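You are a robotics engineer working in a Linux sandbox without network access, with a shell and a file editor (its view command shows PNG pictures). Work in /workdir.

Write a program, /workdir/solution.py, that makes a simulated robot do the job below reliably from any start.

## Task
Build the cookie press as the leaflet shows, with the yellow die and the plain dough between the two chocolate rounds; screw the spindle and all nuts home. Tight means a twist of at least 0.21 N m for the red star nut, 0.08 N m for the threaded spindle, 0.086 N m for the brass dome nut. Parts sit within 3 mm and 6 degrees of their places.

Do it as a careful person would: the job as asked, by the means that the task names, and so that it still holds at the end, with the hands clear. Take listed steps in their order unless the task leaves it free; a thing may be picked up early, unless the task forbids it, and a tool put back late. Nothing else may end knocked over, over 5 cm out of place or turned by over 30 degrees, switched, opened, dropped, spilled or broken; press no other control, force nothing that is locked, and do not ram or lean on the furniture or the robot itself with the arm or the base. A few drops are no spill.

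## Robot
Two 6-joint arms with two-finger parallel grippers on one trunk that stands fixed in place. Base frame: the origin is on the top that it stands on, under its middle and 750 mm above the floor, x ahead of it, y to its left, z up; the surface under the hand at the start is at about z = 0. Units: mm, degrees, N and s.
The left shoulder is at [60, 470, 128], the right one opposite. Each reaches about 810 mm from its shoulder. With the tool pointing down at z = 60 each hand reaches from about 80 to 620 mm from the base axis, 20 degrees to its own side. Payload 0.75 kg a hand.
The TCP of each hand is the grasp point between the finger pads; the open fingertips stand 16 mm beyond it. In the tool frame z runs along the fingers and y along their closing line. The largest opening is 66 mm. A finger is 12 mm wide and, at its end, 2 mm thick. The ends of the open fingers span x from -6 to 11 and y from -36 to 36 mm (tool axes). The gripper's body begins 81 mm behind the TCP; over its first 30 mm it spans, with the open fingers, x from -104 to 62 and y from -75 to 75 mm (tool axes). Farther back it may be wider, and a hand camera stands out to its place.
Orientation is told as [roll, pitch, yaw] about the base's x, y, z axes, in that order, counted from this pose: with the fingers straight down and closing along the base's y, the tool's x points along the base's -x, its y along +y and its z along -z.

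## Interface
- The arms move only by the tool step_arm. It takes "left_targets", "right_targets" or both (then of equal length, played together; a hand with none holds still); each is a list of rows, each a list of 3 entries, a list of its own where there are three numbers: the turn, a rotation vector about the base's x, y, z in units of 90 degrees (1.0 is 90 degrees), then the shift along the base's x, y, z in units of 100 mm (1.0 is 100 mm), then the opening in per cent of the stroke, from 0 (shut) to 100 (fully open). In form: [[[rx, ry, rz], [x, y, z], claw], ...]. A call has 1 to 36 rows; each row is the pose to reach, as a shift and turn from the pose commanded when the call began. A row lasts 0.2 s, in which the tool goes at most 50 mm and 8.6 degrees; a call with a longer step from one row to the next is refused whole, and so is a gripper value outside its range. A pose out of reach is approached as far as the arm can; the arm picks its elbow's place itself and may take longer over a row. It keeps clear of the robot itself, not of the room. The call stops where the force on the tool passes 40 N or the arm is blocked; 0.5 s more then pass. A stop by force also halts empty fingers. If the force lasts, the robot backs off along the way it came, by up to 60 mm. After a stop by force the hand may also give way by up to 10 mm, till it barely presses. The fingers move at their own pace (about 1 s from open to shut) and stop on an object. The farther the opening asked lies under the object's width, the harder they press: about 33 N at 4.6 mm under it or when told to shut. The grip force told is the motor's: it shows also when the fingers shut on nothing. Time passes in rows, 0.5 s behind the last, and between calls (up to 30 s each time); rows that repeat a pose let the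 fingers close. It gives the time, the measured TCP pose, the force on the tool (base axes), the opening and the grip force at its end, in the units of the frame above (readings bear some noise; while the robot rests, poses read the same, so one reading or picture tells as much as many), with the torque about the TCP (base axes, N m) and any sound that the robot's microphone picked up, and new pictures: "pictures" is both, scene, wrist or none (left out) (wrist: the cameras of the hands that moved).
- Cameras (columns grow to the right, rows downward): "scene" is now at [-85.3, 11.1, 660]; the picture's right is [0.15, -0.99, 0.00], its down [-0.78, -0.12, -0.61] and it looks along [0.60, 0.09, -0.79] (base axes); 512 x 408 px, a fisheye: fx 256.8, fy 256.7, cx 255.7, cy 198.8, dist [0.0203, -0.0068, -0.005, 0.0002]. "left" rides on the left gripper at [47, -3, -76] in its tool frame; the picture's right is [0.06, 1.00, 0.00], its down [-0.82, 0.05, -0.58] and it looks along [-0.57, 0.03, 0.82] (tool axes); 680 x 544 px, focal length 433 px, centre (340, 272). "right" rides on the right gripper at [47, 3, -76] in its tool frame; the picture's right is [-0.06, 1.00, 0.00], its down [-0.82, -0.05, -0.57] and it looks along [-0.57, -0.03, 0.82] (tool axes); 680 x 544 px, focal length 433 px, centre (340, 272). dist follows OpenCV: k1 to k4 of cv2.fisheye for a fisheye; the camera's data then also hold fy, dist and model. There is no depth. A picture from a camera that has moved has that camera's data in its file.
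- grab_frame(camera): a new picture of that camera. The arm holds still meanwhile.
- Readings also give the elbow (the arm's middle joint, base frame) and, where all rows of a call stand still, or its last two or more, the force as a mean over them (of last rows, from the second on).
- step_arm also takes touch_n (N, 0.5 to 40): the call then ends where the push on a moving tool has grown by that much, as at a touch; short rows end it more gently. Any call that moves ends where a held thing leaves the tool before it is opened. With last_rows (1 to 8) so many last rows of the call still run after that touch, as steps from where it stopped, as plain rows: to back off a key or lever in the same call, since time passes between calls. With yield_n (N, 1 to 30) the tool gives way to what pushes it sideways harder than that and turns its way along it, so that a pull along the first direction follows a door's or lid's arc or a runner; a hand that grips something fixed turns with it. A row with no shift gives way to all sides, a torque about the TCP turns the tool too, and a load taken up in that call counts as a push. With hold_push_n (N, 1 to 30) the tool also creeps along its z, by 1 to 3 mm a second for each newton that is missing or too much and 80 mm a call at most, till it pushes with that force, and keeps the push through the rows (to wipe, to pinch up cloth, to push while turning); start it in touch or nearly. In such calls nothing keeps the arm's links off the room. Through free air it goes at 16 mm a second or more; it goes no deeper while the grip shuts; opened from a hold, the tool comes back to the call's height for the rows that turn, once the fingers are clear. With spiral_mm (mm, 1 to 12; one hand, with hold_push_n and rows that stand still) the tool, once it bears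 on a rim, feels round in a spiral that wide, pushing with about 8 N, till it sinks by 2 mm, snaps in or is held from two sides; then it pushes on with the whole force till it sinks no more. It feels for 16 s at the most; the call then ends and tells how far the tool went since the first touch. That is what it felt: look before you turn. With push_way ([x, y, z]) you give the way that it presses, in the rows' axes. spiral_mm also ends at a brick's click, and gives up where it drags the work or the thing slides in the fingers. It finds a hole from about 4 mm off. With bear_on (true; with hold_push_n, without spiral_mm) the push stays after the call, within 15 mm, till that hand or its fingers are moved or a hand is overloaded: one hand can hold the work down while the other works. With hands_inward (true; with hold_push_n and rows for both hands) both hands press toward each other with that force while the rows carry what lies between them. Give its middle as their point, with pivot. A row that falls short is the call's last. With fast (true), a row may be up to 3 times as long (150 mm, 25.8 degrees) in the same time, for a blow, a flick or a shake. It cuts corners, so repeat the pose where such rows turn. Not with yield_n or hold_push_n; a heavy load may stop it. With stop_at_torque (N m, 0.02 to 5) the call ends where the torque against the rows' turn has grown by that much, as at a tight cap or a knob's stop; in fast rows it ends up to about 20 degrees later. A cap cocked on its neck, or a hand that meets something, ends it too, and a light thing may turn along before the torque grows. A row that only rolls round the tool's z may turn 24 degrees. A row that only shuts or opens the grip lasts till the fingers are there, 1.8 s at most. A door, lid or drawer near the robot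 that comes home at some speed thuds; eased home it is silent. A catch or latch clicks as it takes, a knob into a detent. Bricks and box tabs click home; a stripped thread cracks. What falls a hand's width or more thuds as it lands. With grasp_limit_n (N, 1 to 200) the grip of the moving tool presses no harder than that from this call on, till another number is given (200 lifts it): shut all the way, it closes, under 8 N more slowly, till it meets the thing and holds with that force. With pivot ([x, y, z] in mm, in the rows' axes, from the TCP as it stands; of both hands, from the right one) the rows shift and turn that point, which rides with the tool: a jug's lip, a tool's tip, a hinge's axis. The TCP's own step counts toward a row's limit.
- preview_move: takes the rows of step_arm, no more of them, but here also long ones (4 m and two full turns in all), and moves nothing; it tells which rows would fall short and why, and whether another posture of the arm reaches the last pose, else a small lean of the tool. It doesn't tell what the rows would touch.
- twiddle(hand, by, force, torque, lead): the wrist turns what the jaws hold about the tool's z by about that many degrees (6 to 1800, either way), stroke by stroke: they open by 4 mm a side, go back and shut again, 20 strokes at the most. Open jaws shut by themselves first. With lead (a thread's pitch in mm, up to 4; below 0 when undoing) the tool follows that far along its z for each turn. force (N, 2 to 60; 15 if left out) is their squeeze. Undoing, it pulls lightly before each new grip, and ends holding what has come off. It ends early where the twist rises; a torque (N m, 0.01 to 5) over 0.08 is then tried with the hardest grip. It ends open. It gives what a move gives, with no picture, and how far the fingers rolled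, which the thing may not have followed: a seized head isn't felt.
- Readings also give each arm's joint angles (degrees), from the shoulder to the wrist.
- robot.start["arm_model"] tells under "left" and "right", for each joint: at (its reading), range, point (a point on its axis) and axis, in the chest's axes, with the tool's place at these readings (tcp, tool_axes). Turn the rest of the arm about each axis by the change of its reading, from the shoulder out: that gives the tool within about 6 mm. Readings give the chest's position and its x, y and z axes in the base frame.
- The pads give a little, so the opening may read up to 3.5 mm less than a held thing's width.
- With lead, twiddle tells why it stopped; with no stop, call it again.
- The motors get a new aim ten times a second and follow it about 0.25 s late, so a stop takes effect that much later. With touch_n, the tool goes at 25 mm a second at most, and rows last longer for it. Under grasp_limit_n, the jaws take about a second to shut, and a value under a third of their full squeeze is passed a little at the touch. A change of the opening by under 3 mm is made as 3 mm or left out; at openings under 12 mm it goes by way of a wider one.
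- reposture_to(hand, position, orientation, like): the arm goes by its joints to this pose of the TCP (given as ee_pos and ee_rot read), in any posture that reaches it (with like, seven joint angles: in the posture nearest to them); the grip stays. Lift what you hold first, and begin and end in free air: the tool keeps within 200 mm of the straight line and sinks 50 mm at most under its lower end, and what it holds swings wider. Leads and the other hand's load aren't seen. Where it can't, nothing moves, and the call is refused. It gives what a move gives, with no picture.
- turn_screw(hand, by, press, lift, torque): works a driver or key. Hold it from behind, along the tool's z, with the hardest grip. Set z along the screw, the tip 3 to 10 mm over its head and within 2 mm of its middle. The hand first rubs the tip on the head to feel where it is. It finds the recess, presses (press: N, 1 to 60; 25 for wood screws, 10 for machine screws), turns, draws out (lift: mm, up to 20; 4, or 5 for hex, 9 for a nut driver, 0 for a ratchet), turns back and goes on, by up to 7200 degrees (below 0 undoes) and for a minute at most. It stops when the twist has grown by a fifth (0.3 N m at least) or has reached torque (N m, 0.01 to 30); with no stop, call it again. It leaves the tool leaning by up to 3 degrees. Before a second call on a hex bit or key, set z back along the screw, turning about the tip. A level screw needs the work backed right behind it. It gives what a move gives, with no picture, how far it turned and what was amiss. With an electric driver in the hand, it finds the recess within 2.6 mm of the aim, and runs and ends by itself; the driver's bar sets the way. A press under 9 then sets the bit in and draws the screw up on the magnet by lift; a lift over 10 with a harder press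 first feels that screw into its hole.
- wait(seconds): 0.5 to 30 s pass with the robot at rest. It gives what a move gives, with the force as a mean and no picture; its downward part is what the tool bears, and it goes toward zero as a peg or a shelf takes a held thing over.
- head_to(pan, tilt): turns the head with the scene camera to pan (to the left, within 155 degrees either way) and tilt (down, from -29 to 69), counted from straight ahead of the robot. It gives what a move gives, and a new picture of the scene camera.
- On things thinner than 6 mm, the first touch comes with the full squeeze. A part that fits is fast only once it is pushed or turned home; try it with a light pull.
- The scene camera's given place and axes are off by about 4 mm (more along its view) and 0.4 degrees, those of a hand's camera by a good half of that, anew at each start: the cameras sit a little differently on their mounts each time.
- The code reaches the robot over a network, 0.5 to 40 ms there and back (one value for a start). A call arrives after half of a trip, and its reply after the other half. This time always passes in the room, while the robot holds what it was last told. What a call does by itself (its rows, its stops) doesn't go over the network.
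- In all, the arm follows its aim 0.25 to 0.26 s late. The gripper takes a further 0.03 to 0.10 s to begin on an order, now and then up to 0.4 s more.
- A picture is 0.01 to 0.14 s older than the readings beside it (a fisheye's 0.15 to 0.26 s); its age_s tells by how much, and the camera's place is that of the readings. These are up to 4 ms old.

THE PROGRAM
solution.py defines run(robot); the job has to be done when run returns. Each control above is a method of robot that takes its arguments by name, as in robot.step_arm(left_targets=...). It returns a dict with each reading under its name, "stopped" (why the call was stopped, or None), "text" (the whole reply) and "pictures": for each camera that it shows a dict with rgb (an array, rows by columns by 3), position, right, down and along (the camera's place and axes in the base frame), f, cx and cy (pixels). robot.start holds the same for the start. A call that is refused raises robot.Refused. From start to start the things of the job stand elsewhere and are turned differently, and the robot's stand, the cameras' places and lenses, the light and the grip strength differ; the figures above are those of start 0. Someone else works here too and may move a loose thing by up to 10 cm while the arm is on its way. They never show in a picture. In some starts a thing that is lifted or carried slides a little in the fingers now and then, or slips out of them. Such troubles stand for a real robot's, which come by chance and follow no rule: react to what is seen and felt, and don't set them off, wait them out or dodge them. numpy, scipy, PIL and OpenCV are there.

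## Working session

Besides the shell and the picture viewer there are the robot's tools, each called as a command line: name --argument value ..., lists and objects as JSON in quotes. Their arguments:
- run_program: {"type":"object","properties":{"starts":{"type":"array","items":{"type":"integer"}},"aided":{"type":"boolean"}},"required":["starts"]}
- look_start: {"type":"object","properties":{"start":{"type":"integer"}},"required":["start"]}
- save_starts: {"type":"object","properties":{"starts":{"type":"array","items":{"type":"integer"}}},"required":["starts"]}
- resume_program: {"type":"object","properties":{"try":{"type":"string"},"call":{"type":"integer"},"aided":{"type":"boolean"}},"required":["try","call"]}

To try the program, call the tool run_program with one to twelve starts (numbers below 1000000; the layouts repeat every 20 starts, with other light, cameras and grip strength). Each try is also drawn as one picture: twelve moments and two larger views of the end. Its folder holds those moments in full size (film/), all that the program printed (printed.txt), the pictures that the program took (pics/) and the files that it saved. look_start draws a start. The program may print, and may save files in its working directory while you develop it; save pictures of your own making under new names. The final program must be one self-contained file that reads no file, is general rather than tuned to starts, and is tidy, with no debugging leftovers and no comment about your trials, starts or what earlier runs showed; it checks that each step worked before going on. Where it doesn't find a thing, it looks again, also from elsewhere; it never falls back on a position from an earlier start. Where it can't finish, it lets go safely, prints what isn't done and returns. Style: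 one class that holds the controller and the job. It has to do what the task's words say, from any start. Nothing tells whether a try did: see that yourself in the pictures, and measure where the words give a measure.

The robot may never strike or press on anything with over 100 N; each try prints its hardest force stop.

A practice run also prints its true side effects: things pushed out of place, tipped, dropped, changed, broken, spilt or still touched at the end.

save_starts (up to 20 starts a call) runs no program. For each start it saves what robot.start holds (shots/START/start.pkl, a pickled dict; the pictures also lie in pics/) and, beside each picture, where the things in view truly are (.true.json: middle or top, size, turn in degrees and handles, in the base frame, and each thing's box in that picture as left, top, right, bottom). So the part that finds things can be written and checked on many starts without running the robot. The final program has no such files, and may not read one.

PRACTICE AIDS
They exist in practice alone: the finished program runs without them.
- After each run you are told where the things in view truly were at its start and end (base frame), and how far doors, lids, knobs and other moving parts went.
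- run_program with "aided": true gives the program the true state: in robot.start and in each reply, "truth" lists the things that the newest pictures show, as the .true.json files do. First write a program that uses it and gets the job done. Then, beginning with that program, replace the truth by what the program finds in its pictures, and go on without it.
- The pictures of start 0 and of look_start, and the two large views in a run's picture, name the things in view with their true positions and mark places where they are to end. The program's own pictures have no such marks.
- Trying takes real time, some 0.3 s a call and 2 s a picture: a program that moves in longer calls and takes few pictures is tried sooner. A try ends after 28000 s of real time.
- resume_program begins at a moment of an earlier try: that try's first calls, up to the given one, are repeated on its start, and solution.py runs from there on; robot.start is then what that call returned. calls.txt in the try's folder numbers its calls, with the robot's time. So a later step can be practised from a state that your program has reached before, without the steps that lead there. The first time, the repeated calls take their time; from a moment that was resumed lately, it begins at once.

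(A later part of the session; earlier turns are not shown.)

```bash
cd /workdir; cat src/50_arms.py src/60_look.py
```

```text
# -------------------------------------------------------------- controller

# Tool poses of the left arm (place; roll, pitch, yaw), mirrored for the right one.
CALIBRATION_POSES = (
    ((360, 160, 270), 0, -10, -40), ((420, 140, 310), -30, -10, -30), ((390, 140, 360), -20, -10, 40),
    ((400, 300, 380), -30, 20, 30), ((240, 410, 380), -30, -10, 40), ((300, 340, 340), -20, -50, 10),
    ((190, 190, 320), 30, -50, -30), ((150, 180, 285), -40, -10, -10), ((150, 260, 290), -40, 0, 60),
    ((280, 420, 200), -40, -10, 30))
SURVEY_POSES = (
    ((270, 530, 230), 0, 15, 0), ((420, 500, 230), 0, 10, 0), ((410, 340, 250), 0, 10, 0),
    ((330, 330, 250), 0, 15, 0), ((220, 330, 260), 0, 15, 0), ((140, 160, 260), -15, 15, 0),
    ((250, 140, 260), -10, 15, 0), ((350, 140, 260), -15, 15, 0))
PARKING_POSE = ((250, 400, 270), 0, 0, 0)
OPEN = 66.0
EYE, GAZE = np.array([47.0, 0, -76]), unit(np.array([-0.42, 0, 0.91]))
WORK_SPOT = np.array([165.0, 56, 0])
POST_REACH = 475.0
TRAIL_LENGTH = 160.0
LIFT = 50.0
ENTERED = 6.0
ROLL_STEP = 24.0
NOWHERE = pose(-Z * 1e3)


class Setback(Exception):
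    """A step did not work this time."""


def cheapest(options, failure="no way to do it"):
    """The option whose first entry is least."""
    best = min(options, key=lambda option: option[0], default=None)
    if best is None:
        raise Setback(failure)
    return best


def known(thing):
    return thing.at[2, 3] > -100


def ways_round(at, step):
    """A part's pose, spun to each of the ways that it can be gripped."""
    if abs(at[2, 2]) < 0.5:
        return [spun(at, heading(at[2, :2]) + spin) for spin in (0, 180)]
    return [spun(at, spin) for spin in range(0, 360, step)]


def fit_step(thing):
    """The turn between the ways that a part can be fitted."""
    return 180 if thing.form.repeat == 180 else 10


def misplacement(base):
    """How far a pose of the base is from one where both arms can work on it."""
    posts = carry(base, [X * POST_X, -X * POST_X])
    return max(norm((base[:3, 3] - WORK_SPOT) * [0.5, 1, 0]), norm((posts - SHOULDER["left"])[:, :2]).max() - POST_REACH)


def trail(base, x, way):
    """The base's pose after each 10 mm that its collar at x is dragged along a way."""
    collar = base @ pose(X * x)
    for _ in range(33):
        yield collar @ pose(-X * x)
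        collar = moved(collar, 10 * way, turn(np.degrees(10 / TRAIL_LENGTH) * np.sign(x) * np.cross(collar[:3, 0], way)))


def righted(tool, axis, tip):
    """A tool pose, turned about a point of it part of the way back to pointing along an axis."""
    tilt = unit(np.cross(tool[:3, 2], axis)) * 0.4 * max(angle(tool[:3, 2], axis) - 0.5, 0)
    return moved(tool @ pose(tip), rotation=turn(tilt)) @ pose(-tip)


def sided(arm, place, roll, pitch, yaw):
    side = SIDE[arm.hand]
    return tool_pose(np.multiply(place, [1, side, 1]), roll * side, pitch, yaw * side)


def paced(hand, path, speed):
    """Rows along a dense joint path that speed up and slow down gently; speed is in mm a row."""
    tools = [chain(hand, joints)[0] for joints in path]
    steps = np.array([offset(b, a) for a, b in zip(tools, tools[1:])])
    costs = np.max([norm(steps[:, :3]), norm(steps[:, 3:]) * 5.8, np.abs(np.diff(path, axis=0)).max(1) * 3.5], 0)
    costs = np.r_[0, np.cumsum(costs + 1e-9)]
    for count in range(1, 1000):
        ramp = np.arange(1, count + 1)
        profile = np.minimum(np.minimum(ramp, ramp[::-1]) * 14.0 - 6.0, speed)
        if profile.sum() >= costs[-1]:
            break
    marks = np.cumsum(profile) / profile.sum() * costs[-1]
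    return list(np.transpose([np.interp(marks, costs, column) for column in np.transpose(path)]))


class CookiePress:
    """The controller and the job."""

    def __init__(self, robot):
        self.robot = robot
        self.troubles = Setback, robot.Refused
        self.dice = np.random.default_rng(0)
        self.arms = [Record(hand=hand, errors=np.zeros(24), cast=np.ones(3), lead=np.zeros(6), strain=np.zeros(6),
                            pressed=0.0, opening=OPEN, load=None, parked=True) for hand in HANDS]
        self.things = {}
        self.fixtures = robot_points()
        self.note(robot.start)

    # ---- moving

    def note(self, reply):
        """Takes the arms' state from a reply."""
        for arm in self.arms:
            arm.reading = tool_pose(reply[arm.hand + "_ee_pos"], *reply[arm.hand + "_ee_rot"])
            arm.joints = joints_for(arm.hand, arm.reading)
            arm.tool = true_chain(arm, arm.joints)[0]
            arm.width = reply[arm.hand + "_gripper_width"]
            if "left the tool" in (reply.get("stopped") or ""):
                arm.load = None
            if arm.load:
                self.put(arm.load, arm.tool @ arm.hold)
        self.reply = reply

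    def play(self, *moves, leading=True, **options):
        """Plays joint rows, given as (arm, rows), as a rule leading each joint by its friction."""
        for first in range(0, max(len(rows) for _, rows in moves), 36):
            count = min(36, max(len(rows) for _, rows in moves) - first)
            targets, orders = {}, []
            for arm, rows in moves:
                origin = commanded(arm.hand, arm.joints + arm.lead)
                before, lead, targets[arm.hand + "_targets"] = arm.joints, arm.lead, []
                for index in range(first, first + count):
                    joints = rows[min(index, len(rows) - 1)]
                    lead = next_lead(lead, leading * (joints - before), friction_play(arm.hand, joints), count < 3)
                    step = offset(commanded(arm.hand, joints + lead), origin)
                    targets[arm.hand + "_targets"].append(
                        [(step[3:] / 90).tolist(), (step[:3] / 100).tolist(), 100 * arm.opening / OPEN])
                    before = joints
                orders.append((arm, arm.joints, before, lead))
            self.note(self.robot.step_arm(**targets, **options))
            for arm, start, goal, lead in orders:
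                lag, limit = goal + lead - arm.joints, friction_play(arm.hand, goal)
                if self.reply["stopped"]:
                    arm.lead, arm.strain = np.zeros((2, 6))
                else:
                    sliding = (count < 3) & ((arm.joints - start) * np.sign(lead) > 0.2)
                    arm.lead = np.where(sliding, lead, np.clip(lag, -limit, limit))
                    arm.strain = arm.strain + lag - arm.lead
            if self.reply["stopped"]:
                raise Setback(self.reply["stopped"])

    def sweep(self, arm, stations, speed=42.0):
        """Rows that take the arm's joints through these stations."""
        stations, arm.pressed = [arm.joints] + list(stations), 0.0
        return [row for a, b in zip(stations, stations[1:]) for row in paced(arm.hand, np.linspace(a, b, 25), speed)]

    def glide(self, arm, tool, speed=20.0):
        """Moves the tool along a straight line, as far as the arm reaches."""
        path = [readings_for(arm, blend(arm.tool, tool, share)) for share in np.linspace(0.1, 1, 10)]
        path = list(takewhile(lambda joints: joint_room(joints) > -9, path))
        arm.pressed = 0.0
        if path:
            self.play((arm, paced(arm.hand, [arm.joints] + path, speed)))

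    def nudge(self, arm, tool, tip, advance=(0, 0, 0)):
        """One small step that brings a point of the tool, above all, toward its aim, and then on by advance.

        The big joints stick and jump, so the wrist stands in for small moves of theirs.
        """
        weights = np.array([1, 1, 0.5, 1.3, 1.3, 1.5])
        miss = (0.65 * offset(tool @ pose(tip), arm.tool @ pose(tip)) + np.r_[advance, 0, 0, 0]) * weights
        rates, options = tip_rates(arm, tip) * weights[:, None], []
        for big in product((0, 1), repeat=3):
            used = rates * (big + (1, 1, 1))
            step = np.linalg.solve(used.T @ used + 0.01 * np.eye(6), used.T @ miss)
            jumps = JOINT_JUMPS * np.where(step * arm.lead > 0, 0.4, 1)
            options.append((norm(used @ step - miss) ** 2 + ((used * jumps) ** 2).sum(), step))
        self.play((arm, [arm.joints + cheapest(options)[1]] * 2))

    def settle(self, arm, tool, tip):
        """Corrects the tool until a point of it is near its aim."""
        for tolerance in np.arange(0.6, 1.5, 0.06):
            miss = offset(tool @ pose(tip), arm.tool @ pose(tip))
            dbg("  settle", miss)
            if norm(miss[:2]) < tolerance and abs(miss[2]) < 0.6 + tolerance and norm(miss[3:]) < 0.3 + tolerance:
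                return
            self.nudge(arm, tool, tip)

    def feel(self, arm, tool, tip, stride, way=-Z, press=4.0, steer=True):
        """Steps along a way toward a pose until the tool trails its aim by `press`; tells how far is left.

        Without steering, the tool is free to follow sideways whatever guides it.
        """
        def left():
            return (carry(tool, tip) - carry(arm.tool, tip)) @ way

        while arm.pressed < press and left() > 1 and norm(np.array(self.reply[arm.hand + "_ft_force"])) < 30:
            before = left()
            step = min(0.85 * before + 0.3, stride)
            arm.strain *= arm.pressed > 0
            if steer:
                self.nudge(arm, moved(tool, -way * before), tip, way * step)
            else:
                ahead = righted(moved(arm.tool, way * step), tool[:3, 2], tip)
                self.play((arm, [readings_for(arm, ahead)] * 2), leading=False)
            arm.pressed = max(0.0, arm.pressed + step - 1.4 * (before - left()) - 0.4)
            dbg("  feel", offset(tool @ pose(tip), arm.tool @ pose(tip)), round(arm.pressed, 1), self.reply[arm.hand + "_ft_force"], arm.width)
        return left()

    def stir(self, arm, tip, radius):
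        """Swings a point of the tool once round a circle by the wrist, wriggling it and pressing on as before."""
        rates, before = tip_rates(arm, tip)[[0, 1, 5], 3:], carry(arm.tool, tip)
        ring = circle(radius, 10, self.dice.uniform(0, 360))
        shifts = at_height(np.vstack([ring, ring[0], [0, 0]]), 0.7 * radius * np.tile([1, 0, -1, 0], 3))
        self.play((arm, [arm.joints + np.r_[0, 0, 0, step] for step in shifts @ np.linalg.pinv(rates).T]))
        arm.pressed = max(0.0, arm.pressed + (carry(arm.tool, tip) - before)[2])
        dbg("  stir", radius, carry(arm.tool, tip) - before)

    def relax(self, arm):
        """Takes back what the arm was told beyond where it got to."""
        count = 1 + int(norm(arm.strain * JOINT_LEVERS) / 20)
        share = arm.strain / count
        for _ in range(count if arm.pressed else 0):
            arm.lead = arm.lead + share
            self.play((arm, [arm.joints]))
        arm.strain, arm.pressed = np.zeros(6), 0.0

    def set_fingers(self, arm, opening, rows=2, **options):
        arm.opening = min(opening, OPEN)
        self.play((arm, [arm.joints] * rows), **options)

    def move_both(self, station):
        self.play(*[(arm, self.sweep(arm, [joints_for(arm.hand, sided(arm, *station))])) for arm in self.arms])

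    def obstacles(self, arm, spared=None):
        """Points on all that this arm has to keep clear of."""
        other = self.arms[arm is self.arms[0]]
        spared = [thing.name for root in (spared, arm.load) if root for thing in self.family(root)]
        parked = carry(sided(other, *PARKING_POSE), hand_body(OPEN).corners)
        return np.vstack([self.fixtures, parked] + [carry(thing.at, thing.form.skin[::2])
                                                    for thing in self.things.values() if thing.name not in spared])

    def travel(self, arm, tool):
        """Takes the tool to a pose round all obstacles, with the other arm out of the way."""
        other = self.arms[arm is self.arms[0]]
        if not other.parked:
            self.park(other)
        arm.parked = False
        load = carry(arm.hold, arm.load.form.skin) if arm.load else None
        body, points = hand_body(max(arm.width, arm.opening), load), self.obstacles(arm)
        goal = readings_for(arm, tool)
        if joint_room(goal) < -6:
            raise Setback("out of reach")
        for margin in (18, 10, 5):
            stations = route(arm, body, goal, points, margin, self.dice)
            if stations is not None:
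                dbg("travel", arm.hand, margin, len(stations), goal.round())
                break
        else:
            raise Setback("no free way for the arm")
        self.play((arm, self.sweep(arm, stations, 6 + 2 * margin)))
        if self.reply[arm.hand + "_ft_force"][2] > 11:
            self.glide(arm, moved(arm.tool, Z * LIFT))
            raise Setback("the hand has come down on something")

    def park(self, arm):
        self.travel(arm, sided(arm, *PARKING_POSE))
        arm.parked = True

    # ---- looking

    def snap(self, *arms):
        """An undeveloped view from each of these hands, taken at rest."""
        self.play(*[(arm, [arm.joints]) for arm in arms], pictures="wrist")
        return [self.view_from(arm) for arm in arms]

    def look(self, arm):
        return [develop(view) for view in self.snap(arm)]

    def view_from(self, arm):
        picture = self.reply["pictures"][arm.hand]
        camera = pose(picture["position"], turn(turn_of(np.transpose([picture[k] for k in ("right", "down", "along")]))))
        return orient(Record(arm=arm, joints=arm.joints, mount=inverse(arm.reading) @ camera, rgb=picture["rgb"],
                             focal=picture["f"], centre=np.array([picture["cx"], picture["cy"]]) - 0.5, width=arm.width))

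    def look_at(self, point, earlier=(), subject=None, distances=(150, 210, 280)):
        """A view of a point from a free stance, and from another side than the earlier views."""
        ring, others, body, options = point + at_height(circle(14, 8), 0), self.others(subject), hand_body(OPEN), []
        for arm in self.arms:
            points = self.obstacles(arm)
            for distance, pitch, yaw in product(distances, (10, -10, -30), range(-90, 91, 22)):
                tool = tool_pose(point, 0, pitch, heading(point - SHOULDER[arm.hand]) + yaw) @ pose(-EYE - distance * GAZE)
                joints, eye = readings_for(arm, tool), carry(tool, EYE)
                if joint_room(joints) > 0 and tool[2, 3] > 125 and arm_gap(arm, body, joints, points) > 18:
                    novelty = min([35] + [angle(eye - point, view.camera[:3, 3] - point) for view in earlier]) / 35
                    cost = distance / 400 + norm((joints - arm.joints) * JOINT_LEVERS) / 1200 + 0.3 * arm.parked
                    cost += self.dice.uniform(0, 0.15)
                    options.append((cost - novelty - 2 * uncovered(eye, ring, others).mean(), arm, tool))
        _, arm, tool = cheapest(options, "no stance to look from")
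        self.travel(arm, tool)
        arm.opening = OPEN
        return self.look(arm)

    # ---- knowing where things are

    def others(self, thing):
        return [(other.form, other.at) for other in self.things.values() if other is not thing]

    def family(self, thing):
        """A thing and all that is fitted on it."""
        return [thing] + [member for other in self.things.values() if other.parent == thing.name
                          for member in self.family(other)]

    def put(self, thing, at):
        for member in self.family(thing)[1:]:
            member.at = at @ inverse(thing.at) @ member.at
        thing.at = pose(at[:3, 3], turn(turn_of(at)))

    def survey(self):
        """Calibrates the arms, and finds the fixtures and all things."""
        self.play(*[(arm, self.sweep(arm, [arm.joints + [0, -7, 0, 0, 7, 0]])) for arm in self.arms])
        views = []
        for station in CALIBRATION_POSES + SURVEY_POSES:
            self.move_both(station)
            views += self.snap(*self.arms)
        spots = calibrate(self.arms, views)
        for arm in self.arms:
            arm.cast = colour_cast([view for view in views[:2 * len(CALIBRATION_POSES)] if view.arm is arm])
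        for view in views:
            develop(orient(view))
        self.move_both(PARKING_POSE)
        self.leaflet = leaflet_points(spots, self.dice)
        self.fixtures = np.vstack([self.fixtures, self.leaflet])
        for kind, form in FORMS.items():
            for name in [step.part for step in LEAFLET if step.part.startswith(kind)] or [kind]:
                thing = Record(name=name, form=form, grasp=GRASPS.get(kind), at=NOWHERE, parent=None, tight=False)
                self.things[name] = thing
                self.search(thing, views, self.tiles())
        self.level(views)
        for colour, height in (("board or mat", 10), ("cloth", 30), ("cloth", 50)):
            points = coloured_points(views, colour, height)
            for thing in self.things.values():
                if thing.form.colour != "teal" and lowest(thing.form, thing.at) < height - 5:
                    points = points[norm((points - middle_of(thing.form, thing.at))[:, :2]) > thing.form.radius + height / 4]
            self.fixtures = np.vstack([self.fixtures, points])
        for thing in self.things.values():
            if not known(thing):
                with suppress(Setback):
                    self.hunt(thing)

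    def level(self, views):
        """Tilts and shifts the arms' frame so that the upright things stand on their supports."""
        things = [thing for thing in self.things.values() if angle(thing.at[:3, 2], Z) < 1 and known(thing)]
        places = np.array([fit(best_views(views, thing.form, thing.at, 5), thing.form, thing.at, thing.at,
                               [3, 3, 3, 0.05, 0.05, 3], self.others(thing))[:3, 3] for thing in things])
        heights, use = wrap(places[:, 2], 10), np.ones(len(places), bool)
        for tolerance in (2, 1, 1):
            plane = np.linalg.lstsq(at_height(places[use, :2], 1), heights[use], rcond=None)[0]
            use = np.abs(at_height(places[:, :2], 1) @ plane - heights) < tolerance
        dbg("level", plane * [57, 57, 1], heights - at_height(places[:, :2], 1) @ plane)
        change = pose(-Z * plane[2], swing(np.r_[-plane[:2], 1], Z))
        for arm in self.arms:
            shoulder = pose(SHOULDER[arm.hand])
            arm.errors[18:] = offset(change @ stepped(shoulder, arm.errors[18:]), shoulder)
        for view in views:
            view.camera = change @ view.camera
        for thing in self.things.values():
            if known(thing):
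                self.put(thing, at_rest(views, thing.form, change @ thing.at, self.others(thing))[1])
        self.note(self.reply)

    def tiles(self, middle=(0, 0, 0), radius=np.inf):
        """Places on the table to search, round a middle and in front of the leaflet."""
        tiles = grid(range(30, 600, TILE), range(-500, 680, TILE), [0])
        foot = self.leaflet[self.leaflet[:, 2] == 0]
        front = np.interp(tiles[:, 1], foot[:, 1], foot[:, 0], np.inf, np.inf)
        return tiles[(norm((tiles - middle)[:, :2]) < radius) & (tiles[:, 0] < front + 10)]

    def search(self, thing, views, tiles):
        """Finds a loose thing in these views, however it lies; tells whether it did."""
        form, hits = thing.form, [(0, None)]
        for tilt in form.tilts:
            hits += [(score, at) for score, at in candidates(views, form, tiles, tilt, self.others(thing))
                     if norm(self.leaflet - middle_of(form, at)).min() > 16]
            score, at = max(hits, key=lambda hit: hit[0])
            if score > 0.92 * form.clarity:
                break
        dbg("search", thing.name, round(score, 2), at is not None and (middle_of(form, at), angle(at[:3, 2], Z).round()))
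        if score > 0.7 * form.clarity:
            self.put(thing, at)
        return score > 0.7 * form.clarity

    def hunt(self, thing):
        """Looks for a loose thing, from where it was last known outward."""
        last = middle_of(thing.form, thing.at) * [1, 1, 0]
        places = sorted(grid((130, 280, 430), range(-400, 600, 160), [0]), key=lambda place: norm(place - last))
        for place in [last] + places if known(thing) else places:
            views = []
            for _ in range(3):
                views += self.look_at(place + Z * 20, views, thing, (260, 330))
                if len(views) > 1 and self.search(thing, views, self.tiles(place, 170)):
                    return
        self.put(thing, NOWHERE)
        raise Setback(f"the {thing.name} is nowhere to be seen")

    def track(self, thing, views, near, far, guesses=()):
        """Brings a thing's pose up to date from these views; tells whether they show it."""
        score, at = max((polish(views, thing.form, at, near, far, self.others(thing), self.dice)
                         for at in (thing.at, *guesses)), key=lambda hit: hit[0])
        dbg_fit(self, thing, views, score, at)
        if score > 0.6 * thing.form.clarity:
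            self.put(thing, at)
        return score > 0.6 * thing.form.clarity

    def track_upright(self, thing, views):
        return self.track(thing, views, [1.5, 1.5, 0.3, 0.15, 0.15, 1], [5, 5, 0.3, 0.15, 0.15, 4])

    def measure_load(self, arm, views):
        """Sees how the held part sits in the fingers."""
        slacks = np.array([[1, 0.5, 0.7, 0.7, 1.5, 1], [4, 0.7, 4, 1, 7, 2]])
        if arm.load.grasp.soft:  # a squashed outline tells only the place across the fingers
            slacks *= [1, 0.01, 0.1, 0.03, 0.02, 0.1]
        near, far = (covariance(slack, arm.tool) for slack in slacks)
        if not self.track(arm.load, views, near, far) and arm.width < arm.load.grasp.width - 10:
            arm.load = None
            raise Setback("the part has left the fingers")
        arm.hold = inverse(arm.tool) @ arm.load.at
```

```bash
cd /workdir; cat src/70_handle.py
```

```text
    # ---- planning

    def stance(self, arm, tools, checks, points, fineness=0.2):
        """The cost and pose of the best of these tool poses; checks are (body, rise, way back).

        An outstretched arm is less steady, which counts by the fineness of the work.
        """
        best = np.inf, None
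        for tool in tools:
            if joint_room(readings_for(arm, tool)) < 0:
                continue
            stations = [readings_for(arm, backed(moved(tool, Z * rise), back)) for _, rise, back in checks]
            room = min(map(joint_room, stations))
            cost = 3 / (room + 3) + abs(stations[0][5]) / 600 + abs(stations[0][3]) / 400 if room > 0 else np.inf
            cost += (min(stations[0][2], 0) / 40) ** 2 * fineness
            for (body, _, _), joints in zip(checks, stations):
                if cost < best[0]:
                    gap = arm_gap(arm, body, joints, points, 14)
                    cost += 1 / (gap + 0.5) if gap > 0.4 else np.inf
            if cost < best[0]:
                best = cost, tool
        return best

    def placing(self, arm, thing, grip, seats, step, points):
        """The cost and tool pose of the best way to set a thing, held like this, on one of these seats."""
        loose = hand_body(thing.grasp.width + 8)
        loaded = hand_body(thing.grasp.width, carry(inverse(grip), thing.form.skin))
        checks = [(loose, rise, 0) for rise in np.linspace(step.fall, step.entry + 10, 3)]
        return self.stance(arm, [at @ grip for seat in seats for at in ways_round(seat, fit_step(thing))],
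                           checks + [(loose, step.fall, 35), (loaded, step.entry + 20, 0)], points, 1)

    def plan(self, thing, seats, step):
        """The best arm and tool poses for taking a thing to one of these seats, or None."""
        hold, options = thing.grasp, []
        wide, loose = hand_body(min(hold.width + 14, OPEN)), hand_body(hold.width + 8)
        for arm in self.arms:
            points = self.obstacles(arm, thing)
            for pitch in [0] if step.thread else sorted(range(-90, 91, 10), key=abs):
                grip = grip_pose(hold, pitch, 0 if step.thread else 3)
                seen_end_on = thing.form.height > 60 and abs(carry(grip, EYE)[0]) < 22
                cost = (pitch / 45) ** 2 + abs(pitch) / 100 + seen_end_on
                if options and cost + 0.8 > cheapest(options)[0]:
                    continue
                loaded = hand_body(hold.width, carry(inverse(grip), thing.form.skin))
                taking, pick = self.stance(arm, [at @ grip for at in ways_round(thing.at, hold.step)],
                                           [(wide, 0, 0), (wide, 0, 20), (wide, 0, 45), (loose, 25, 0),
                                            (loaded, LIFT, 0)], points)
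                if pick is None:
                    continue
                setting, place = self.placing(arm, thing, grip, seats, step, points)
                if place is not None:
                    options.append((cost + taking + setting, Record(arm=arm, pick=pick, place=place, grip=grip)))
                    dbg("  option", arm.hand, pitch, round(taking, 2), round(setting, 2), readings_for(arm, pick).round(), readings_for(arm, place).round())
        return cheapest(options)[1] if options else None

    # ---- handling

    def grip(self, arm, thing, tool):
        """Goes to a thing, looks at it once more and shuts the fingers on it."""
        hold, grip = thing.grasp, inverse(thing.at) @ tool
        arm.opening = min(hold.width + 14, OPEN)
        self.travel(arm, backed(tool, 45))
        lean = 0.1 if angle(thing.at[:3, 2], Z) < 1.5 else 2
        if not self.track(thing, self.look(arm), [1.5, 1.5, 0.4, lean, lean, 2], [5, 5, 0.4, lean, lean, 6]):
            raise Setback(f"the {thing.name} is no longer there")
        self.glide(arm, backed(thing.at @ grip, 24))
        self.close_on(arm, thing, thing.at @ grip)

    def close_on(self, arm, thing, tool):
        """Feels the open fingers forward to a pose and shuts them on a thing."""
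        hold, tip = thing.grasp, Z * 13
        if self.feel(arm, tool, tip, 8, tool[:3, 2]) > 2:
            raise Setback(f"something is in the way to the {thing.name}")
        self.settle(arm, tool, tip)
        self.set_fingers(arm, 0, 8 if hold.soft else 2, grasp_limit_n=hold.force)
        dbg("gripped", thing.name, arm.width, self.reply[arm.hand + "_finger_force"])
        if not -4.5 - 5 * hold.soft < arm.width - hold.width < 2.5:
            raise Setback(f"the grip on the {thing.name} failed")
        arm.strain, arm.pressed = np.zeros(6), 0.0
        arm.load, arm.hold = thing, inverse(arm.tool) @ thing.at
        arm.hold[1, 3] -= carry(inverse(arm.tool) @ tool, tip)[1]

    def let_go(self, arm, gap=8, back=35):
        self.relax(arm)
        thing, arm.load = arm.load, None
        self.set_fingers(arm, thing.grasp.width + gap)
        if arm.width < arm.opening - 3:  # the fingertips are wedged in a bore
            dbg("WEDGED", arm.width)
            self.set_fingers(arm, arm.width - 3)
        self.glide(arm, backed(arm.tool, back), 12)

    def seat_of(self, step):
        return self.things[step.onto].at @ step.place

    def seat_for(self, thing, step):
        """A part's seat, turned as the part is."""
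        return spun(self.seat_of(step), heading((inverse(self.seat_of(step)) @ thing.at)[:3, 0]))

    def within(self, thing, step, height, tilt):
        """Whether a part is in line with its seat, at most so high above it and so tilted."""
        local = inverse(self.seat_of(step)) @ thing.at
        dbg("within", step.part, local[:3, 3], round(angle(local[:3, 2], Z), 1))
        return norm(local[:2, 3]) < step.play and -3.5 < local[2, 3] < height and angle(local[:3, 2], Z) < tilt

    def aim(self, arm, seat, like):
        """The tool pose, turned about like the given one, at which the load is on a seat."""
        spin = heading((inverse(seat) @ like @ arm.hold)[:3, 0])
        if fit_step(arm.load) == 180:
            spin -= wrap(spin, 180)
        return spun(seat, spin) @ inverse(arm.hold)

    def sight(self, arm, step, hover):
        """Looks past the load at what it is to go onto, from both sides, and at the load itself."""
        target, load = self.things[step.onto], arm.load
        mouth = carry(self.seat_of(step), Z * step.entry)
        rim = carry(target.at, target.form.edges[:, :3])
        rim = rim[(np.abs(rim[:, 2] - mouth[2]) < 2) & (norm(rim - mouth) < load.form.radius + 12)]
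        rim = np.vstack([rim[::2], rim[::4] - Z * min(step.entry, 70)])
        body, points = hand_body(arm.width, carry(arm.hold, load.form.skin)), self.obstacles(arm)
        view, views = self.look(arm)[0], []
        self.measure_load(arm, [view])
        mount = inverse(arm.tool) @ view.camera
        for side in (1, -1):
            options = []
            for aside, ahead, rise in product((12, 25, 45), (-60, -40, -20, 0, 15, 30), (0, 25, 60, 110)):
                tool = moved(hover, side * aside * hover[:3, 1] + ahead * np.cross(hover[:3, 1], Z) + Z * rise)
                joints = readings_for(arm, tool)
                if joint_room(joints) > 0 and arm_gap(arm, body, joints, points) > 7:
                    view.camera = tool @ mount
                    seen = in_sight(view, rim, [(load.form, tool @ arm.hold)]).mean()
                    options.append((norm([aside - 25, ahead, rise]) / 200 - seen, tool))
                    dbg_skip("  sight", aside, ahead, rise, seen)
            self.travel(arm, cheapest(options + [(1, hover)])[1])
            views += self.look(arm)
            self.measure_load(arm, views[-1:])
            hide(views[-1], load.form, load.at)
        self.put(load, NOWHERE)
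        seen = self.track_upright(target, views)
        self.note(self.reply)
        if not seen and target.parent is None:
            raise Setback(f"the {target.name} is no longer there")

    def enter(self, arm, step, tool):
        """Lines the load up with its seat and feels it in."""
        self.travel(arm, moved(tool, Z * (step.entry + 20)))
        for _ in range(3):
            self.sight(arm, step, moved(tool, Z * (step.entry + 14)))
            planned, tool, tip = tool, self.aim(arm, self.seat_of(step), tool), arm.hold[:3, 3]
            if norm(offset(tool, planned) * [1, 1, 1, 2, 2, 0]) > 10:
                tool = self.placing(arm, arm.load, inverse(arm.hold), [self.seat_of(step)], step, self.obstacles(arm))[1]
                dbg("replanned", tool is not None)
            if tool is None:
                raise Setback(f"the {step.part} has slid in the fingers")
            self.travel(arm, moved(tool, Z * (step.entry + 14)))
            self.feel(arm, moved(tool, Z * (step.entry + 3)), tip, 5)
            self.settle(arm, moved(tool, Z * (step.entry + 3)), tip)
            self.feel(arm, moved(tool, Z * step.entry), tip, 3, press=1)
            depth = min(ENTERED, step.entry - step.fall)
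            depth -= self.work_down(arm, moved(tool, Z * (step.entry - depth)), tip)
            dbg("entered", step.part, round(depth, 1), offset(arm.tool @ pose(tip), tool @ pose(tip)))
            if depth > step.bite:
                return
            self.relax(arm)
            self.glide(arm, moved(arm.tool, Z * (depth + 12)), 10)
        raise Setback(f"the {step.part} does not go in")

    def lower(self, arm, step):
        """Takes an entered load down to its thread, or as far as the hand goes."""
        tool, tip = moved(self.aim(arm, self.seat_of(step), arm.tool), Z * step.fall), arm.hold[:3, 3]
        if step.thread:
            self.feel(arm, tool, tip, 3, press=3, steer=False)
        elif step.entry - step.fall > ENTERED:
            for _ in range(3):
                left = self.work_down(arm, tool, tip)
                if left < 4:
                    break
                self.relax(arm)
                self.feel(arm, moved(tool, Z * (left + 4)), tip, 3, Z)
            else:
                raise Setback(f"the {step.part} sticks on its way down")
        dbg("lowered", step.part, offset(arm.tool @ pose(tip), tool @ pose(tip)))

    def work_down(self, arm, tool, tip):
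        """Presses the load lightly down to a pose, stirring it where it sticks; tells how far is left."""
        for radius in (0, 1.5, 2.5, 3.5):
            if radius:
                self.stir(arm, tip, radius)
            left = self.feel(arm, tool, tip, 7, press=4 + 1.5 * radius, steer=False)
            if left < 2:
                break
        return left

    def bring(self, thing, step):
        """Takes a thing to its seat, by way of a stand or the table where one grip won't do."""
        plan = self.plan(thing, [self.seat_of(step)], step)
        if not plan:
            self.hand_on(thing)
            plan = self.plan(thing, [self.seat_of(step)], step)
        if not plan:
            raise Setback(f"no grip takes the {thing.name} to its place")
        entered = self.within(thing, step, step.entry - 3, 8)
        self.grip(plan.arm, thing, plan.pick)
        if not entered:
            self.lift(plan.arm)
            self.enter(plan.arm, step, plan.place)
        self.lower(plan.arm, step)
        return plan.arm

    def lift(self, arm):
        foot, peg = arm.load.at[:3, 3], arm.load.grasp.peg
        self.glide(arm, moved(arm.tool, Z * LIFT), 14)
        self.fixtures = np.vstack([self.fixtures] + [foot + at_height(circle(5, 4), z) for z in range(0, peg, 6)])

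    def draw_out(self, arm):
        """Raises the load straight up until it is clear of all else; tells whether it came."""
        body, points = hand_body(arm.width, carry(arm.hold, arm.load.form.skin)), self.obstacles(arm)
        rises = [rise for rise in range(0, 170, 5) if hand_gap(body, moved(arm.tool, Z * rise), points) < 2]
        return not rises or self.feel(arm, moved(arm.tool, Z * (max(rises) + 12)), arm.hold[:3, 3], 5, Z, press=6) < 5

    def hand_on(self, thing):
        """Stands a thing upright where it can be gripped from above."""
        plan = self.plan(thing, *self.stands_for(thing))
        if not plan:
            raise Setback(f"the {thing.name} cannot be gripped")
        self.grip(plan.arm, thing, plan.pick)
        self.lift(plan.arm)
        self.put_down(plan.arm)
        self.locate(thing, self.look(plan.arm))

    def stands_for(self, thing):
        """The seats on which a thing can be left standing, and the way onto them."""
        if thing.name == STAND.part:
            return [self.seat_of(STAND)], STAND
        return [pose(place) for place in self.free_places(thing)], seating(thing.name, None, 0, 0)

    def put_down(self, arm):
        """Stands the load in a safe place and lets go."""
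        thing, grip = arm.load, inverse(arm.hold)
        seats, step = self.stands_for(thing)
        place = self.placing(arm, thing, grip, seats, step, self.obstacles(arm))[1]
        if place is None:
            raise Setback(f"there is no place to put the {thing.name} down")
        if step is STAND:
            self.enter(arm, step, place)
            self.lower(arm, step)
        else:
            self.travel(arm, moved(place, Z * 20))
            self.measure_load(arm, self.look(arm))
            self.feel(arm, self.aim(arm, place @ inverse(grip), place), arm.hold[:3, 3], 5)
        self.let_go(arm)

    def free_places(self, thing):
        """A few clear places on the table, as near as may be to both arms."""
        places, points = grid(range(110, 400, 15), range(-150, 200, 15), [0]), self.obstacles(self.arms[0], thing)
        room = np.array([(norm((points - place)[:, :2]) - 0.25 * points[:, 2]).min() for place in places])
        reach = np.max([norm(places - SHOULDER[hand]) + 40 * SIDE[hand] for hand in HANDS], 0)
        places = places[np.argsort(reach - 8 * np.minimum(room, thing.form.radius + 25))[:40]]
        checks = [(hand_body(OPEN), rise, 0) for rise in (0, LIFT)]
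        grips = grip_pose(thing.grasp, 0), grip_pose(thing.grasp, -25)  # the left hand does the screwing
        return sorted(places, key=lambda place: sum(
            min(9, self.stance(arm, [at @ grip for at in ways_round(pose(place), 45)], checks, points)[0])
            for arm, grip in zip(self.arms, grips)))[:3]

    def inspect(self, thing, views=(), guesses=()):
        """Two views that show a thing about where it is thought or guessed to be, or None."""
        views = list(views)
        for count in (2, 3, 4):
            while len(views) < count:
                views += self.look_at(middle_of(thing.form, thing.at), views, thing)
            if self.track(thing, views[-2:], [1.5, 1.5, 1.5, 1.5, 1.5, 10], [3, 3, 5, 6, 6, 20], guesses):
                return views[-2:]
        return None

    def locate(self, thing, views=(), guesses=()):
        """Finds a loose thing again."""
        views = known(thing) and self.inspect(thing, views, guesses)
        if not views:
            self.hunt(thing)
        elif lowest(thing.form, thing.at) < max(SUPPORTS) + 2:
            self.put(thing, at_rest(views, thing.form, thing.at, self.others(thing))[1])

    def review(self, thing):
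        """Sees that a thing and its loose neighbours lie where they did, and finds those that don't."""
        middle = middle_of(thing.form, thing.at)
        views = self.look_at(middle, (), thing, (280, 340))
        for other in self.things.values():
            form, at, others = other.form, other.at, self.others(other)
            if other.parent or norm(middle_of(form, at) - middle) > 160 or visible_edges(views[0], form, at, others).share < 0.6:
                continue
            dbg("  review", other.name, round(evidence(views, form, fit(views, form, at, at, [2, 2, 0.3, 0.1, 0.1, 2], others), others) / form.clarity, 2))
            if evidence(views, form, fit(views, form, at, at, [2, 2, 0.3, 0.1, 0.1, 2], others), others) < 0.55 * form.clarity:
                self.locate(other)
```

```bash
cd /workdir; cat src/80_job.py src/90_run.py; cat dev_log.py; cat mk.py build.py
```

```text
    # ---- the job

    def build(self):
        """Does the whole job, or as much of it as can be done, and clears the hands."""
        jobs = [(self.fit_part, step) for step in LEAFLET]
        for index in (1, 0):  # the dish may lie in the base's way until it is fitted
            jobs.insert(index, (self.fetch_base, FOOTING))
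        try:
            self.survey()
            while jobs:
                dbg_state(self, ([k for k, x in enumerate(LEAFLET) if x is jobs[0][1]] + [-1])[0])
                self.persist(*jobs[0])
                del jobs[0]
            print("The cookie press is built.")
        except self.troubles as trouble:
            print(f"Gave up: {trouble}. Not in place: {', '.join(step.part for _, step in jobs if step.onto)}.")
        dbg_state(self, "end")
        self.withdraw()

    def withdraw(self):
        for _ in range(3):
            try:
                self.free_hands()
                for arm in self.arms:
                    if not arm.parked:
                        self.park(arm)
                return
            except self.troubles as trouble:
                print(f"The hands are not yet clear: {trouble}.")

    def fetch_base(self, step):
        """Drags the base, stroke by stroke, to where both arms can work on it."""
        base = self.things[step.part]
        for _ in range(6):
            dbg("base", base.at[:3, 3], heading(base.at[:3, 0]), misplacement(base.at))
            if misplacement(base.at) < 14:
                return
            strokes = [stroke for stroke in self.strokes(base) if misplacement(stroke[-1]) < misplacement(base.at) - 6]
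            if not strokes and misplacement(base.at) < 50:
                return
            _, arm, tool, shift, end = cheapest(strokes, "the base cannot be dragged")
            dbg("stroke", round(_), arm.hand, readings_for(arm, tool).round(), shift, end[:3, 3], heading(end[:3, 0]))
            self.grip(arm, base, tool)
            start = arm.tool
            self.feel(arm, moved(start, shift), Z * 8, 12, unit(shift), press=70)
            end = moved(end, (offset(arm.tool, start)[:3] - shift) * [1, 1, 0])
            self.let_go(arm, 24, 70)
            self.put(base, end)
            self.hunt(base)
        raise Setback("the base does not come to the work spot")

    def strokes(self, base):
        """The ways to drag the base by a collar, along the line that the fingers close on.

        Each is a cost, an arm, the tool's first pose, its shift and the base's last pose.
        """
        hand, slab = hand_body(base.grasp.width + 20), hand_body(0, base.form.skin)
        slab.limits = slab.limits[-1:]
        around = [self.obstacles(arm, base) for arm in self.arms]
        for x, veer in product((POST_X, -POST_X), range(-72, 73, 8)):
            way = turn(Z * veer) @ unit((WORK_SPOT - base.at[:3, 3]) * [1, 1, 0])
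            poses = list(trail(base.at, x, way))
            gaps = np.array([hand_gap(slab, at, around[0], 10) for at in poses])
            scrapes = np.maximum.accumulate(np.minimum(gaps[0] + np.arange(len(poses)), 10) - gaps)
            costs = [misplacement(at) for at in poses] + scrapes + scrapes ** 2 / 4
            for (arm, points), pitch, skew in product(zip(self.arms, around), (-54, -62, -70), (-102, -90, -78, 78, 90, 102)):
                tool = pose(carry(base.at, X * x), turn(Z * (heading(way) + skew))) @ grip_pose(base.grasp, pitch)
                risk = 0.0
                for index in range(costs.argmin() + 1):
                    tools = [backed(moved(tool, 10 * index * way), back) for back in (0, 35, 70)]
                    stations = [readings_for(arm, at) for at in tools]
                    room = min(map(joint_room, stations))
                    gap = room > 0 and min(*(3 * hand_gap(hand, inverse(poses[index]) @ at, base.form.skin) for at in tools),
                                           *(arm_gap(arm, hand, joints, points) for joints in stations))
                    if gap < 7:
                        break
                    risk = max(risk, 20 / (room + 3) + 80 / gap + abs(abs(skew) - 90) / 5)
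                    if index > 1:
                        yield costs[index] + risk, arm, tool, 10 * index * way, poses[index]

    def persist(self, action, step):
        """Tries a step again and again, sorting things out in between."""
        for attempt in range(6):
            try:
                if attempt == 0 or not self.recover(step):
                    action(step)
                return
            except self.troubles as setback:
                dbg("SETBACK", step.part, setback)
                trouble = setback
        raise Setback(trouble)

    def recover(self, step):
        """Frees the hands and finds a step's things again; tells whether the step is done after all."""
        self.free_hands()
        thing, root = self.things[step.part], self.things[step.onto or step.part]
        while root.parent:
            root = self.things[root.parent]
        self.locate(root)
        if root is thing:
            return False
        seat = self.seat_for(thing, step)
        near = norm((thing.at - seat)[:2, 3]) < 40
        self.locate(thing, (), [moved(seat, Z * rise) for rise in np.arange(0, step.entry, 9) if near])
        return self.accept(thing, step)

    def free_hands(self):
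        for arm in self.arms:
            self.relax(arm)
            if arm.load and self.draw_out(arm):
                self.put_down(arm)
            elif arm.load:
                self.let_go(arm)
            elif arm.opening < OPEN and not arm.parked:
                self.set_fingers(arm, arm.width + 8)
                if hand_gap(hand_body(OPEN), arm.tool, self.obstacles(arm)) < 5:
                    self.glide(arm, backed(arm.tool, 35), 12)

    def accept(self, thing, step):
        """Counts a part as fitted if it is on its seat, and tight if it has to be; tells whether it is."""
        if self.within(thing, step, 3.5, 6) and (thing.tight or not step.thread):
            thing.parent = step.onto
        return thing.parent is not None

    def fit_part(self, step):
        thing = self.things[step.part]
        if step.fall and self.within(thing, step, step.fall, 30):
            arm = self.coax(thing, step)
        else:
            self.review(thing)
            arm = self.bring(thing, step)
            if step.thread:
                self.screw(arm, step)
            self.let_go(arm)
        self.put(thing, self.seat_for(thing, step))
        if not (self.inspect(thing, self.look(arm)) and self.accept(thing, step)):
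            raise Setback(f"the {thing.name} is not on its seat")

    def coax(self, thing, step):
        """Rubs the shut fingertips on the high side of a part that has stuck on its way down."""
        top = thing.form.skin[thing.form.skin[:, 2] > thing.form.height - 0.5]
        top = top[np.abs(norm(top[:, :2]) - min(thing.form.radius, 30)) < 2]
        spot = max(carry(thing.at, top * [0.85, 0.85, 1]), key=lambda point: point[2])
        tools = [tool_pose(spot, 0, pitch, yaw) @ pose(-Z * 16) for pitch in (0, -20, -40) for yaw in range(0, 360, 15)]
        checks = [(hand_body(0), rise, 0) for rise in (0, 30)]
        _, tool, arm = cheapest((*self.stance(arm, tools, checks, self.obstacles(arm, thing)), arm) for arm in self.arms)
        if tool is None:
            raise Setback(f"the {thing.name} is stuck out of reach")
        arm.opening = 0
        self.travel(arm, moved(tool, Z * 30))
        self.feel(arm, moved(tool, -Z * 4), Z * 16, 4, press=2)
        for radius in (3, 5):
            self.stir(arm, Z * 16, radius)
        self.relax(arm)
        self.glide(arm, moved(tool, Z * 30), 10)
        return arm

    def screw(self, arm, step):
        """Screws the held part on, stroke by stroke, until the twist beyond its free running is ample."""
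        dbg_state(self, step.part)
        thing, (pitch, tight) = arm.load, step.thread
        low, high = self.roll_limit(arm, -4), self.roll_limit(arm, 4)
        if high - low < 150:
            raise Setback(f"there is no room to turn the {thing.name}")
        self.relax(arm)
        ample = 1.5 * tight + 0.07
        stride = min(ROLL_STEP, 65 * ample)
        twists, places, share = [], [carry(arm.tool, Z * 13)], 1.0
        for _ in range(int((step.entry / pitch + 2) * 360 / stride)):
            if arm.joints[5] > high - 5:
                self.regrip(arm, step, np.mean(places[-10:], 0), low)
            twists.append(self.wind(arm, np.clip(stride * (1.1 - share), 4, min(stride, high - arm.joints[5])), pitch))
            places.append(carry(arm.tool, Z * 13))
            share = (twists[-1] - np.clip(np.median(twists), 0.05, 0.18)) / ample
            if share > 1:
                thing.tight = self.within(thing, step, 5, 8)
                dbg_tight(self, arm, step)
                return
        raise Setback(f"the {thing.name} does not get tight")

    def roll_limit(self, arm, stride):
        """The farthest that the wrist can roll this way."""
        joints, body = arm.joints.copy(), hand_body(OPEN)
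        while joints[5] * np.sign(stride) < JOINT_HIGH[5] - 5 and arm_gap(arm, body, joints, self.fixtures) > 20:
            joints[5] += stride
        return joints[5]

    def wind(self, arm, degrees, pitch):
        """Turns the load along its thread, pressing lightly and giving way sideways; tells the twist felt."""
        give = (self.reply[arm.hand + "_ft_force"] - Z * 2) * [0.06, 0.06, 0.12]
        tool = righted(moved(arm.tool, give - Z * pitch * degrees / 360), -Z, Z * 13)
        self.play((arm, [readings_for(arm, spun(tool, degrees))]), leading=False, fast=True)
        dbg_roll(self, arm)
        if abs(arm.width - arm.load.grasp.width) > 5:
            arm.load = None
            raise Setback("the fingers have come off the part")
        return self.reply[arm.hand + "_ft_torque"][2]

    def regrip(self, arm, step, place, limit):
        """Lets a part on its thread go, rolls the wrist back above it and takes hold of it again."""
        thing, hold = arm.load, arm.load.grasp
        height = max(thing.at[2, 3], self.seat_of(step)[2, 3]) + grip_pose(hold, 0)[2, 3]
        tool = pose(np.r_[place[:2], height], swing(arm.tool[:3, 2], -Z) @ arm.tool[:3, :3])
        tool = spun(tool, -hold.step * ((arm.joints[5] - limit) // hold.step))
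        self.let_go(arm, 18, 22)
        self.play((arm, np.linspace(arm.joints, readings_for(arm, backed(tool, 22)), 16)[1:]), fast=True)
        self.close_on(arm, thing, tool)



def run(robot):
    CookiePress(robot).build()


# ---- development only
import pickle, time, traceback, builtins
class Stream:
    def __init__(s,n): s.name=n; s.f=None; s.n=0
    def append(s,x):
        s.f=s.f or open(s.name,'wb'); pickle.dump(x,s.f); s.f.flush(); s.n+=1
    def __len__(s): return s.n
class Logged:
    def __init__(s, robot):
        s.robot=robot; s.start=robot.start; s.Refused=robot.Refused; s.log=Stream('log.pkl'); s.log.append(('start',{},s.slim(robot.start))); s.f=open('log.txt','w'); s.t=robot.start['time_s']
    def slim(s,r):
        r=dict(r)
        if r.get('pictures'):
            r['pictures']={k:dict(v,rgb=cv2.imencode('.png',v['rgb'])[1].tobytes()) for k,v in r['pictures'].items()}
        return r
    def __getattr__(s,n):
        def f(**k):
            if s.t>s.limit or s.t>3300: raise RuntimeError('step takes too long')
            try: r=getattr(s.robot,n)(**k)
            except s.Refused as e:
                s.log.append((n,k,'Refused: '+str(e))); raise
            s.log.append((n,k,s.slim(r))); s.t=r.get('time_s',s.t)
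            odd=[l for l in r.get('text','').splitlines() if not l.startswith(('left','right','chest','head','time','truth'))]
            if odd: dbg('ODD',odd)
            return r
        return f
    t=0;limit=1e9
def dbg(*a):
    builtins.print('[%d %.0fs]'%(len(ROBOT.log)-1,ROBOT.t),*a,file=ROBOT.f,flush=True)
import os
FITS=Stream('fits.pkl')
def dbg_skip(*a): pass
def dbg_fit(s,thing,views,score,at):
    n=len(ROBOT.log)-1
    dbg('fit',thing.name,round(score,2),offset(at,thing.at),at[:3,3])
    FITS.append((n,thing.name,thing.at,at,score,{k:t.at for k,t in s.things.items()},[(v.call,v.arm.hand,v.camera,v.tool,v.arm.cast,cv2.imencode('.png',v.free)[1]) for v in views]))
def dbg_state(s,k):
    ROBOT.limit=ROBOT.t+520
    d={a:b for a,b in s.__dict__.items() if a not in('robot','reply','troubles')}
    d['things']={n:Record(**dict(t.__dict__,form=None,grasp=None)) for n,t in s.things.items()}
    d['arms']=[Record(**dict(a.__dict__,load=a.load and a.load.name)) for a in s.arms]
    pickle.dump(d,open('state%s.pkl'%k,'wb'));dbg('STATE',k,'call',len(ROBOT.log)-1)
def restore(s,blob):
    import base64,zlib
    s.__dict__.update(pickle.loads(zlib.decompress(base64.b85decode(blob))))
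    for n,t in s.things.items(): k=n.rstrip(' 12');t.form=FORMS[k];t.grasp=GRASPS.get(k);t.__dict__.setdefault('tight',False)
    for a in s.arms: a.load=a.load and s.things[a.load];a.__dict__.setdefault('pressed',0.)
    s.note(s.reply)
_vf=CookiePress.view_from
def _view_from(s,arm):
    v=_vf(s,arm);v.call=len(ROBOT.log)-1;return v
CookiePress.view_from=_view_from
def run(robot):
    global ROBOT
    np.set_printoptions(suppress=True,precision=2,linewidth=200)
    ROBOT=Logged(robot)
    try: main(ROBOT)
    except Exception: dbg("".join(l for l in traceback.format_exc().splitlines(True) if not l.startswith("    "))); builtins.print(traceback.format_exc()[-80:])
    import resource; dbg('END cpu',round(time.process_time()),'MB',resource.getrusage(0).ru_maxrss//1024)
def dbg_more(): pass
def dbg_roll(s,arm):
    r=s.reply;h=arm.hand
    t=[(x['centre'],x['yaw'],x['tilt']) for x in r.get('truth') or [] if ('nut' in x['name'] or 'spindle' in x['name']) and norm(np.array(x['centre'][:2])-arm.tool[:2,3])<25]
    dbg('  roll q6 %.0f'%arm.joints[5],carry(arm.tool,Z*16).round(1),np.degrees(arm.tool[:2,2]).round(1),r[h+'_ft_force'],'T',r[h+'_ft_torque'][2],arm.width,*t)
def dbg_tight(s,arm,step):
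    dbg('TIGHT',step.part,arm.load.at[2,3]-s.seat_of(step)[2,3])
    if PROBE and s.reply.get('truth') and step.part in ('spindle','dome nut'):
        def yaw():
            r=ROBOT.grab_frame(camera='scene');return [(x['name'][-7:],x['centre'][2],x['yaw']) for x in r.get('truth') or [] if 'spindle' in x['name'] or 'dome' in x['name'] or 'hand' in x['name']]
        dbg('PROBE before',yaw())
        s.regrip(arm,step,carry(arm.tool,Z*13),arm.joints[5]-50 if arm.joints[5]>0 else arm.joints[5]-1)
        dbg('PROBE after',yaw());T=[]
        for _ in range(10):
            T.append(s.wind(arm,2,0))
            if T[-1]>.26: break
        dbg('PROBE',T,yaw())
PROBE=True
# python mk.py LAST [run_dir:STATE[:LAST][:snippet.py] ...]  dev build: fresh starts run steps -1..LAST; resumed ones pick the saved state that matches the arms
import sys,os,zlib,base64,re
s='def steps(s,a,b):\n    for k in range(a,b+1):\n        dbg_state(s,k)\n        s.fetch_base() if k<0 else s.fit_part(LEAFLET[k])\n    dbg_state(s,b+1)\n'
if 'def persist' in open('src/80_job.py').read(): s=s.replace('s.fetch_base() if k<0 else s.fit_part(LEAFLET[k])','s.persist(s.fetch_base,FOOTING) if k<0 else s.persist(s.fit_part,LEAFLET[k])')
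s+='def main(robot):\n    s=CookiePress(robot)\n'
for a in sys.argv[2:]:
    d,k,*rest=a.split(':');d='runs/'+d
    line=re.findall(r'\[(\d+) (\d+)s\] STATE %s call'%k,open(d+'/log.txt').read())[-1];print(d,k,'call',line[0],'(add the resumed calls)' ,'t',line[1])
    s+='    if abs(robot.start["time_s"]-%s)<9:\n'%line[1]
    s+='        restore(s,%r)\n'%base64.b85encode(zlib.compress(open(f'{d}/state{k}.pkl','rb').read())).decode()
    if len(rest)>1: s+=''.join('        '+l for l in open(rest[1]))
    else: s+=f'        steps(s,{k},{rest[0] if rest else 16})\n'
    s+='        return\n'
s+=f'    assert robot.start["time_s"]<1,robot.start["time_s"]\n    '+('s.build()\n    if not s.things["piston"].parent and s.things["cradle"].parent: steps(s,9,16)\n' if sys.argv[1]=='16' else f's.survey()\n    steps(s,-1,{sys.argv[1]})\n')
open('/tmp/main.py','w').write(s);os.system('python build.py /tmp/main.py')
import sys,glob
s=''.join(open(f).read() for f in sorted(glob.glob('/workdir/src/*.py')))
if len(sys.argv)>1: s+=open('/workdir/dev_log.py').read()+''.join(open(f).read() for f in sys.argv[1:])
else: s=''.join(l for l in s.splitlines(True) if not l.strip().startswith('dbg'))
open('/workdir/solution.py','w').write(s)
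compile(s,'solution.py','exec')
```

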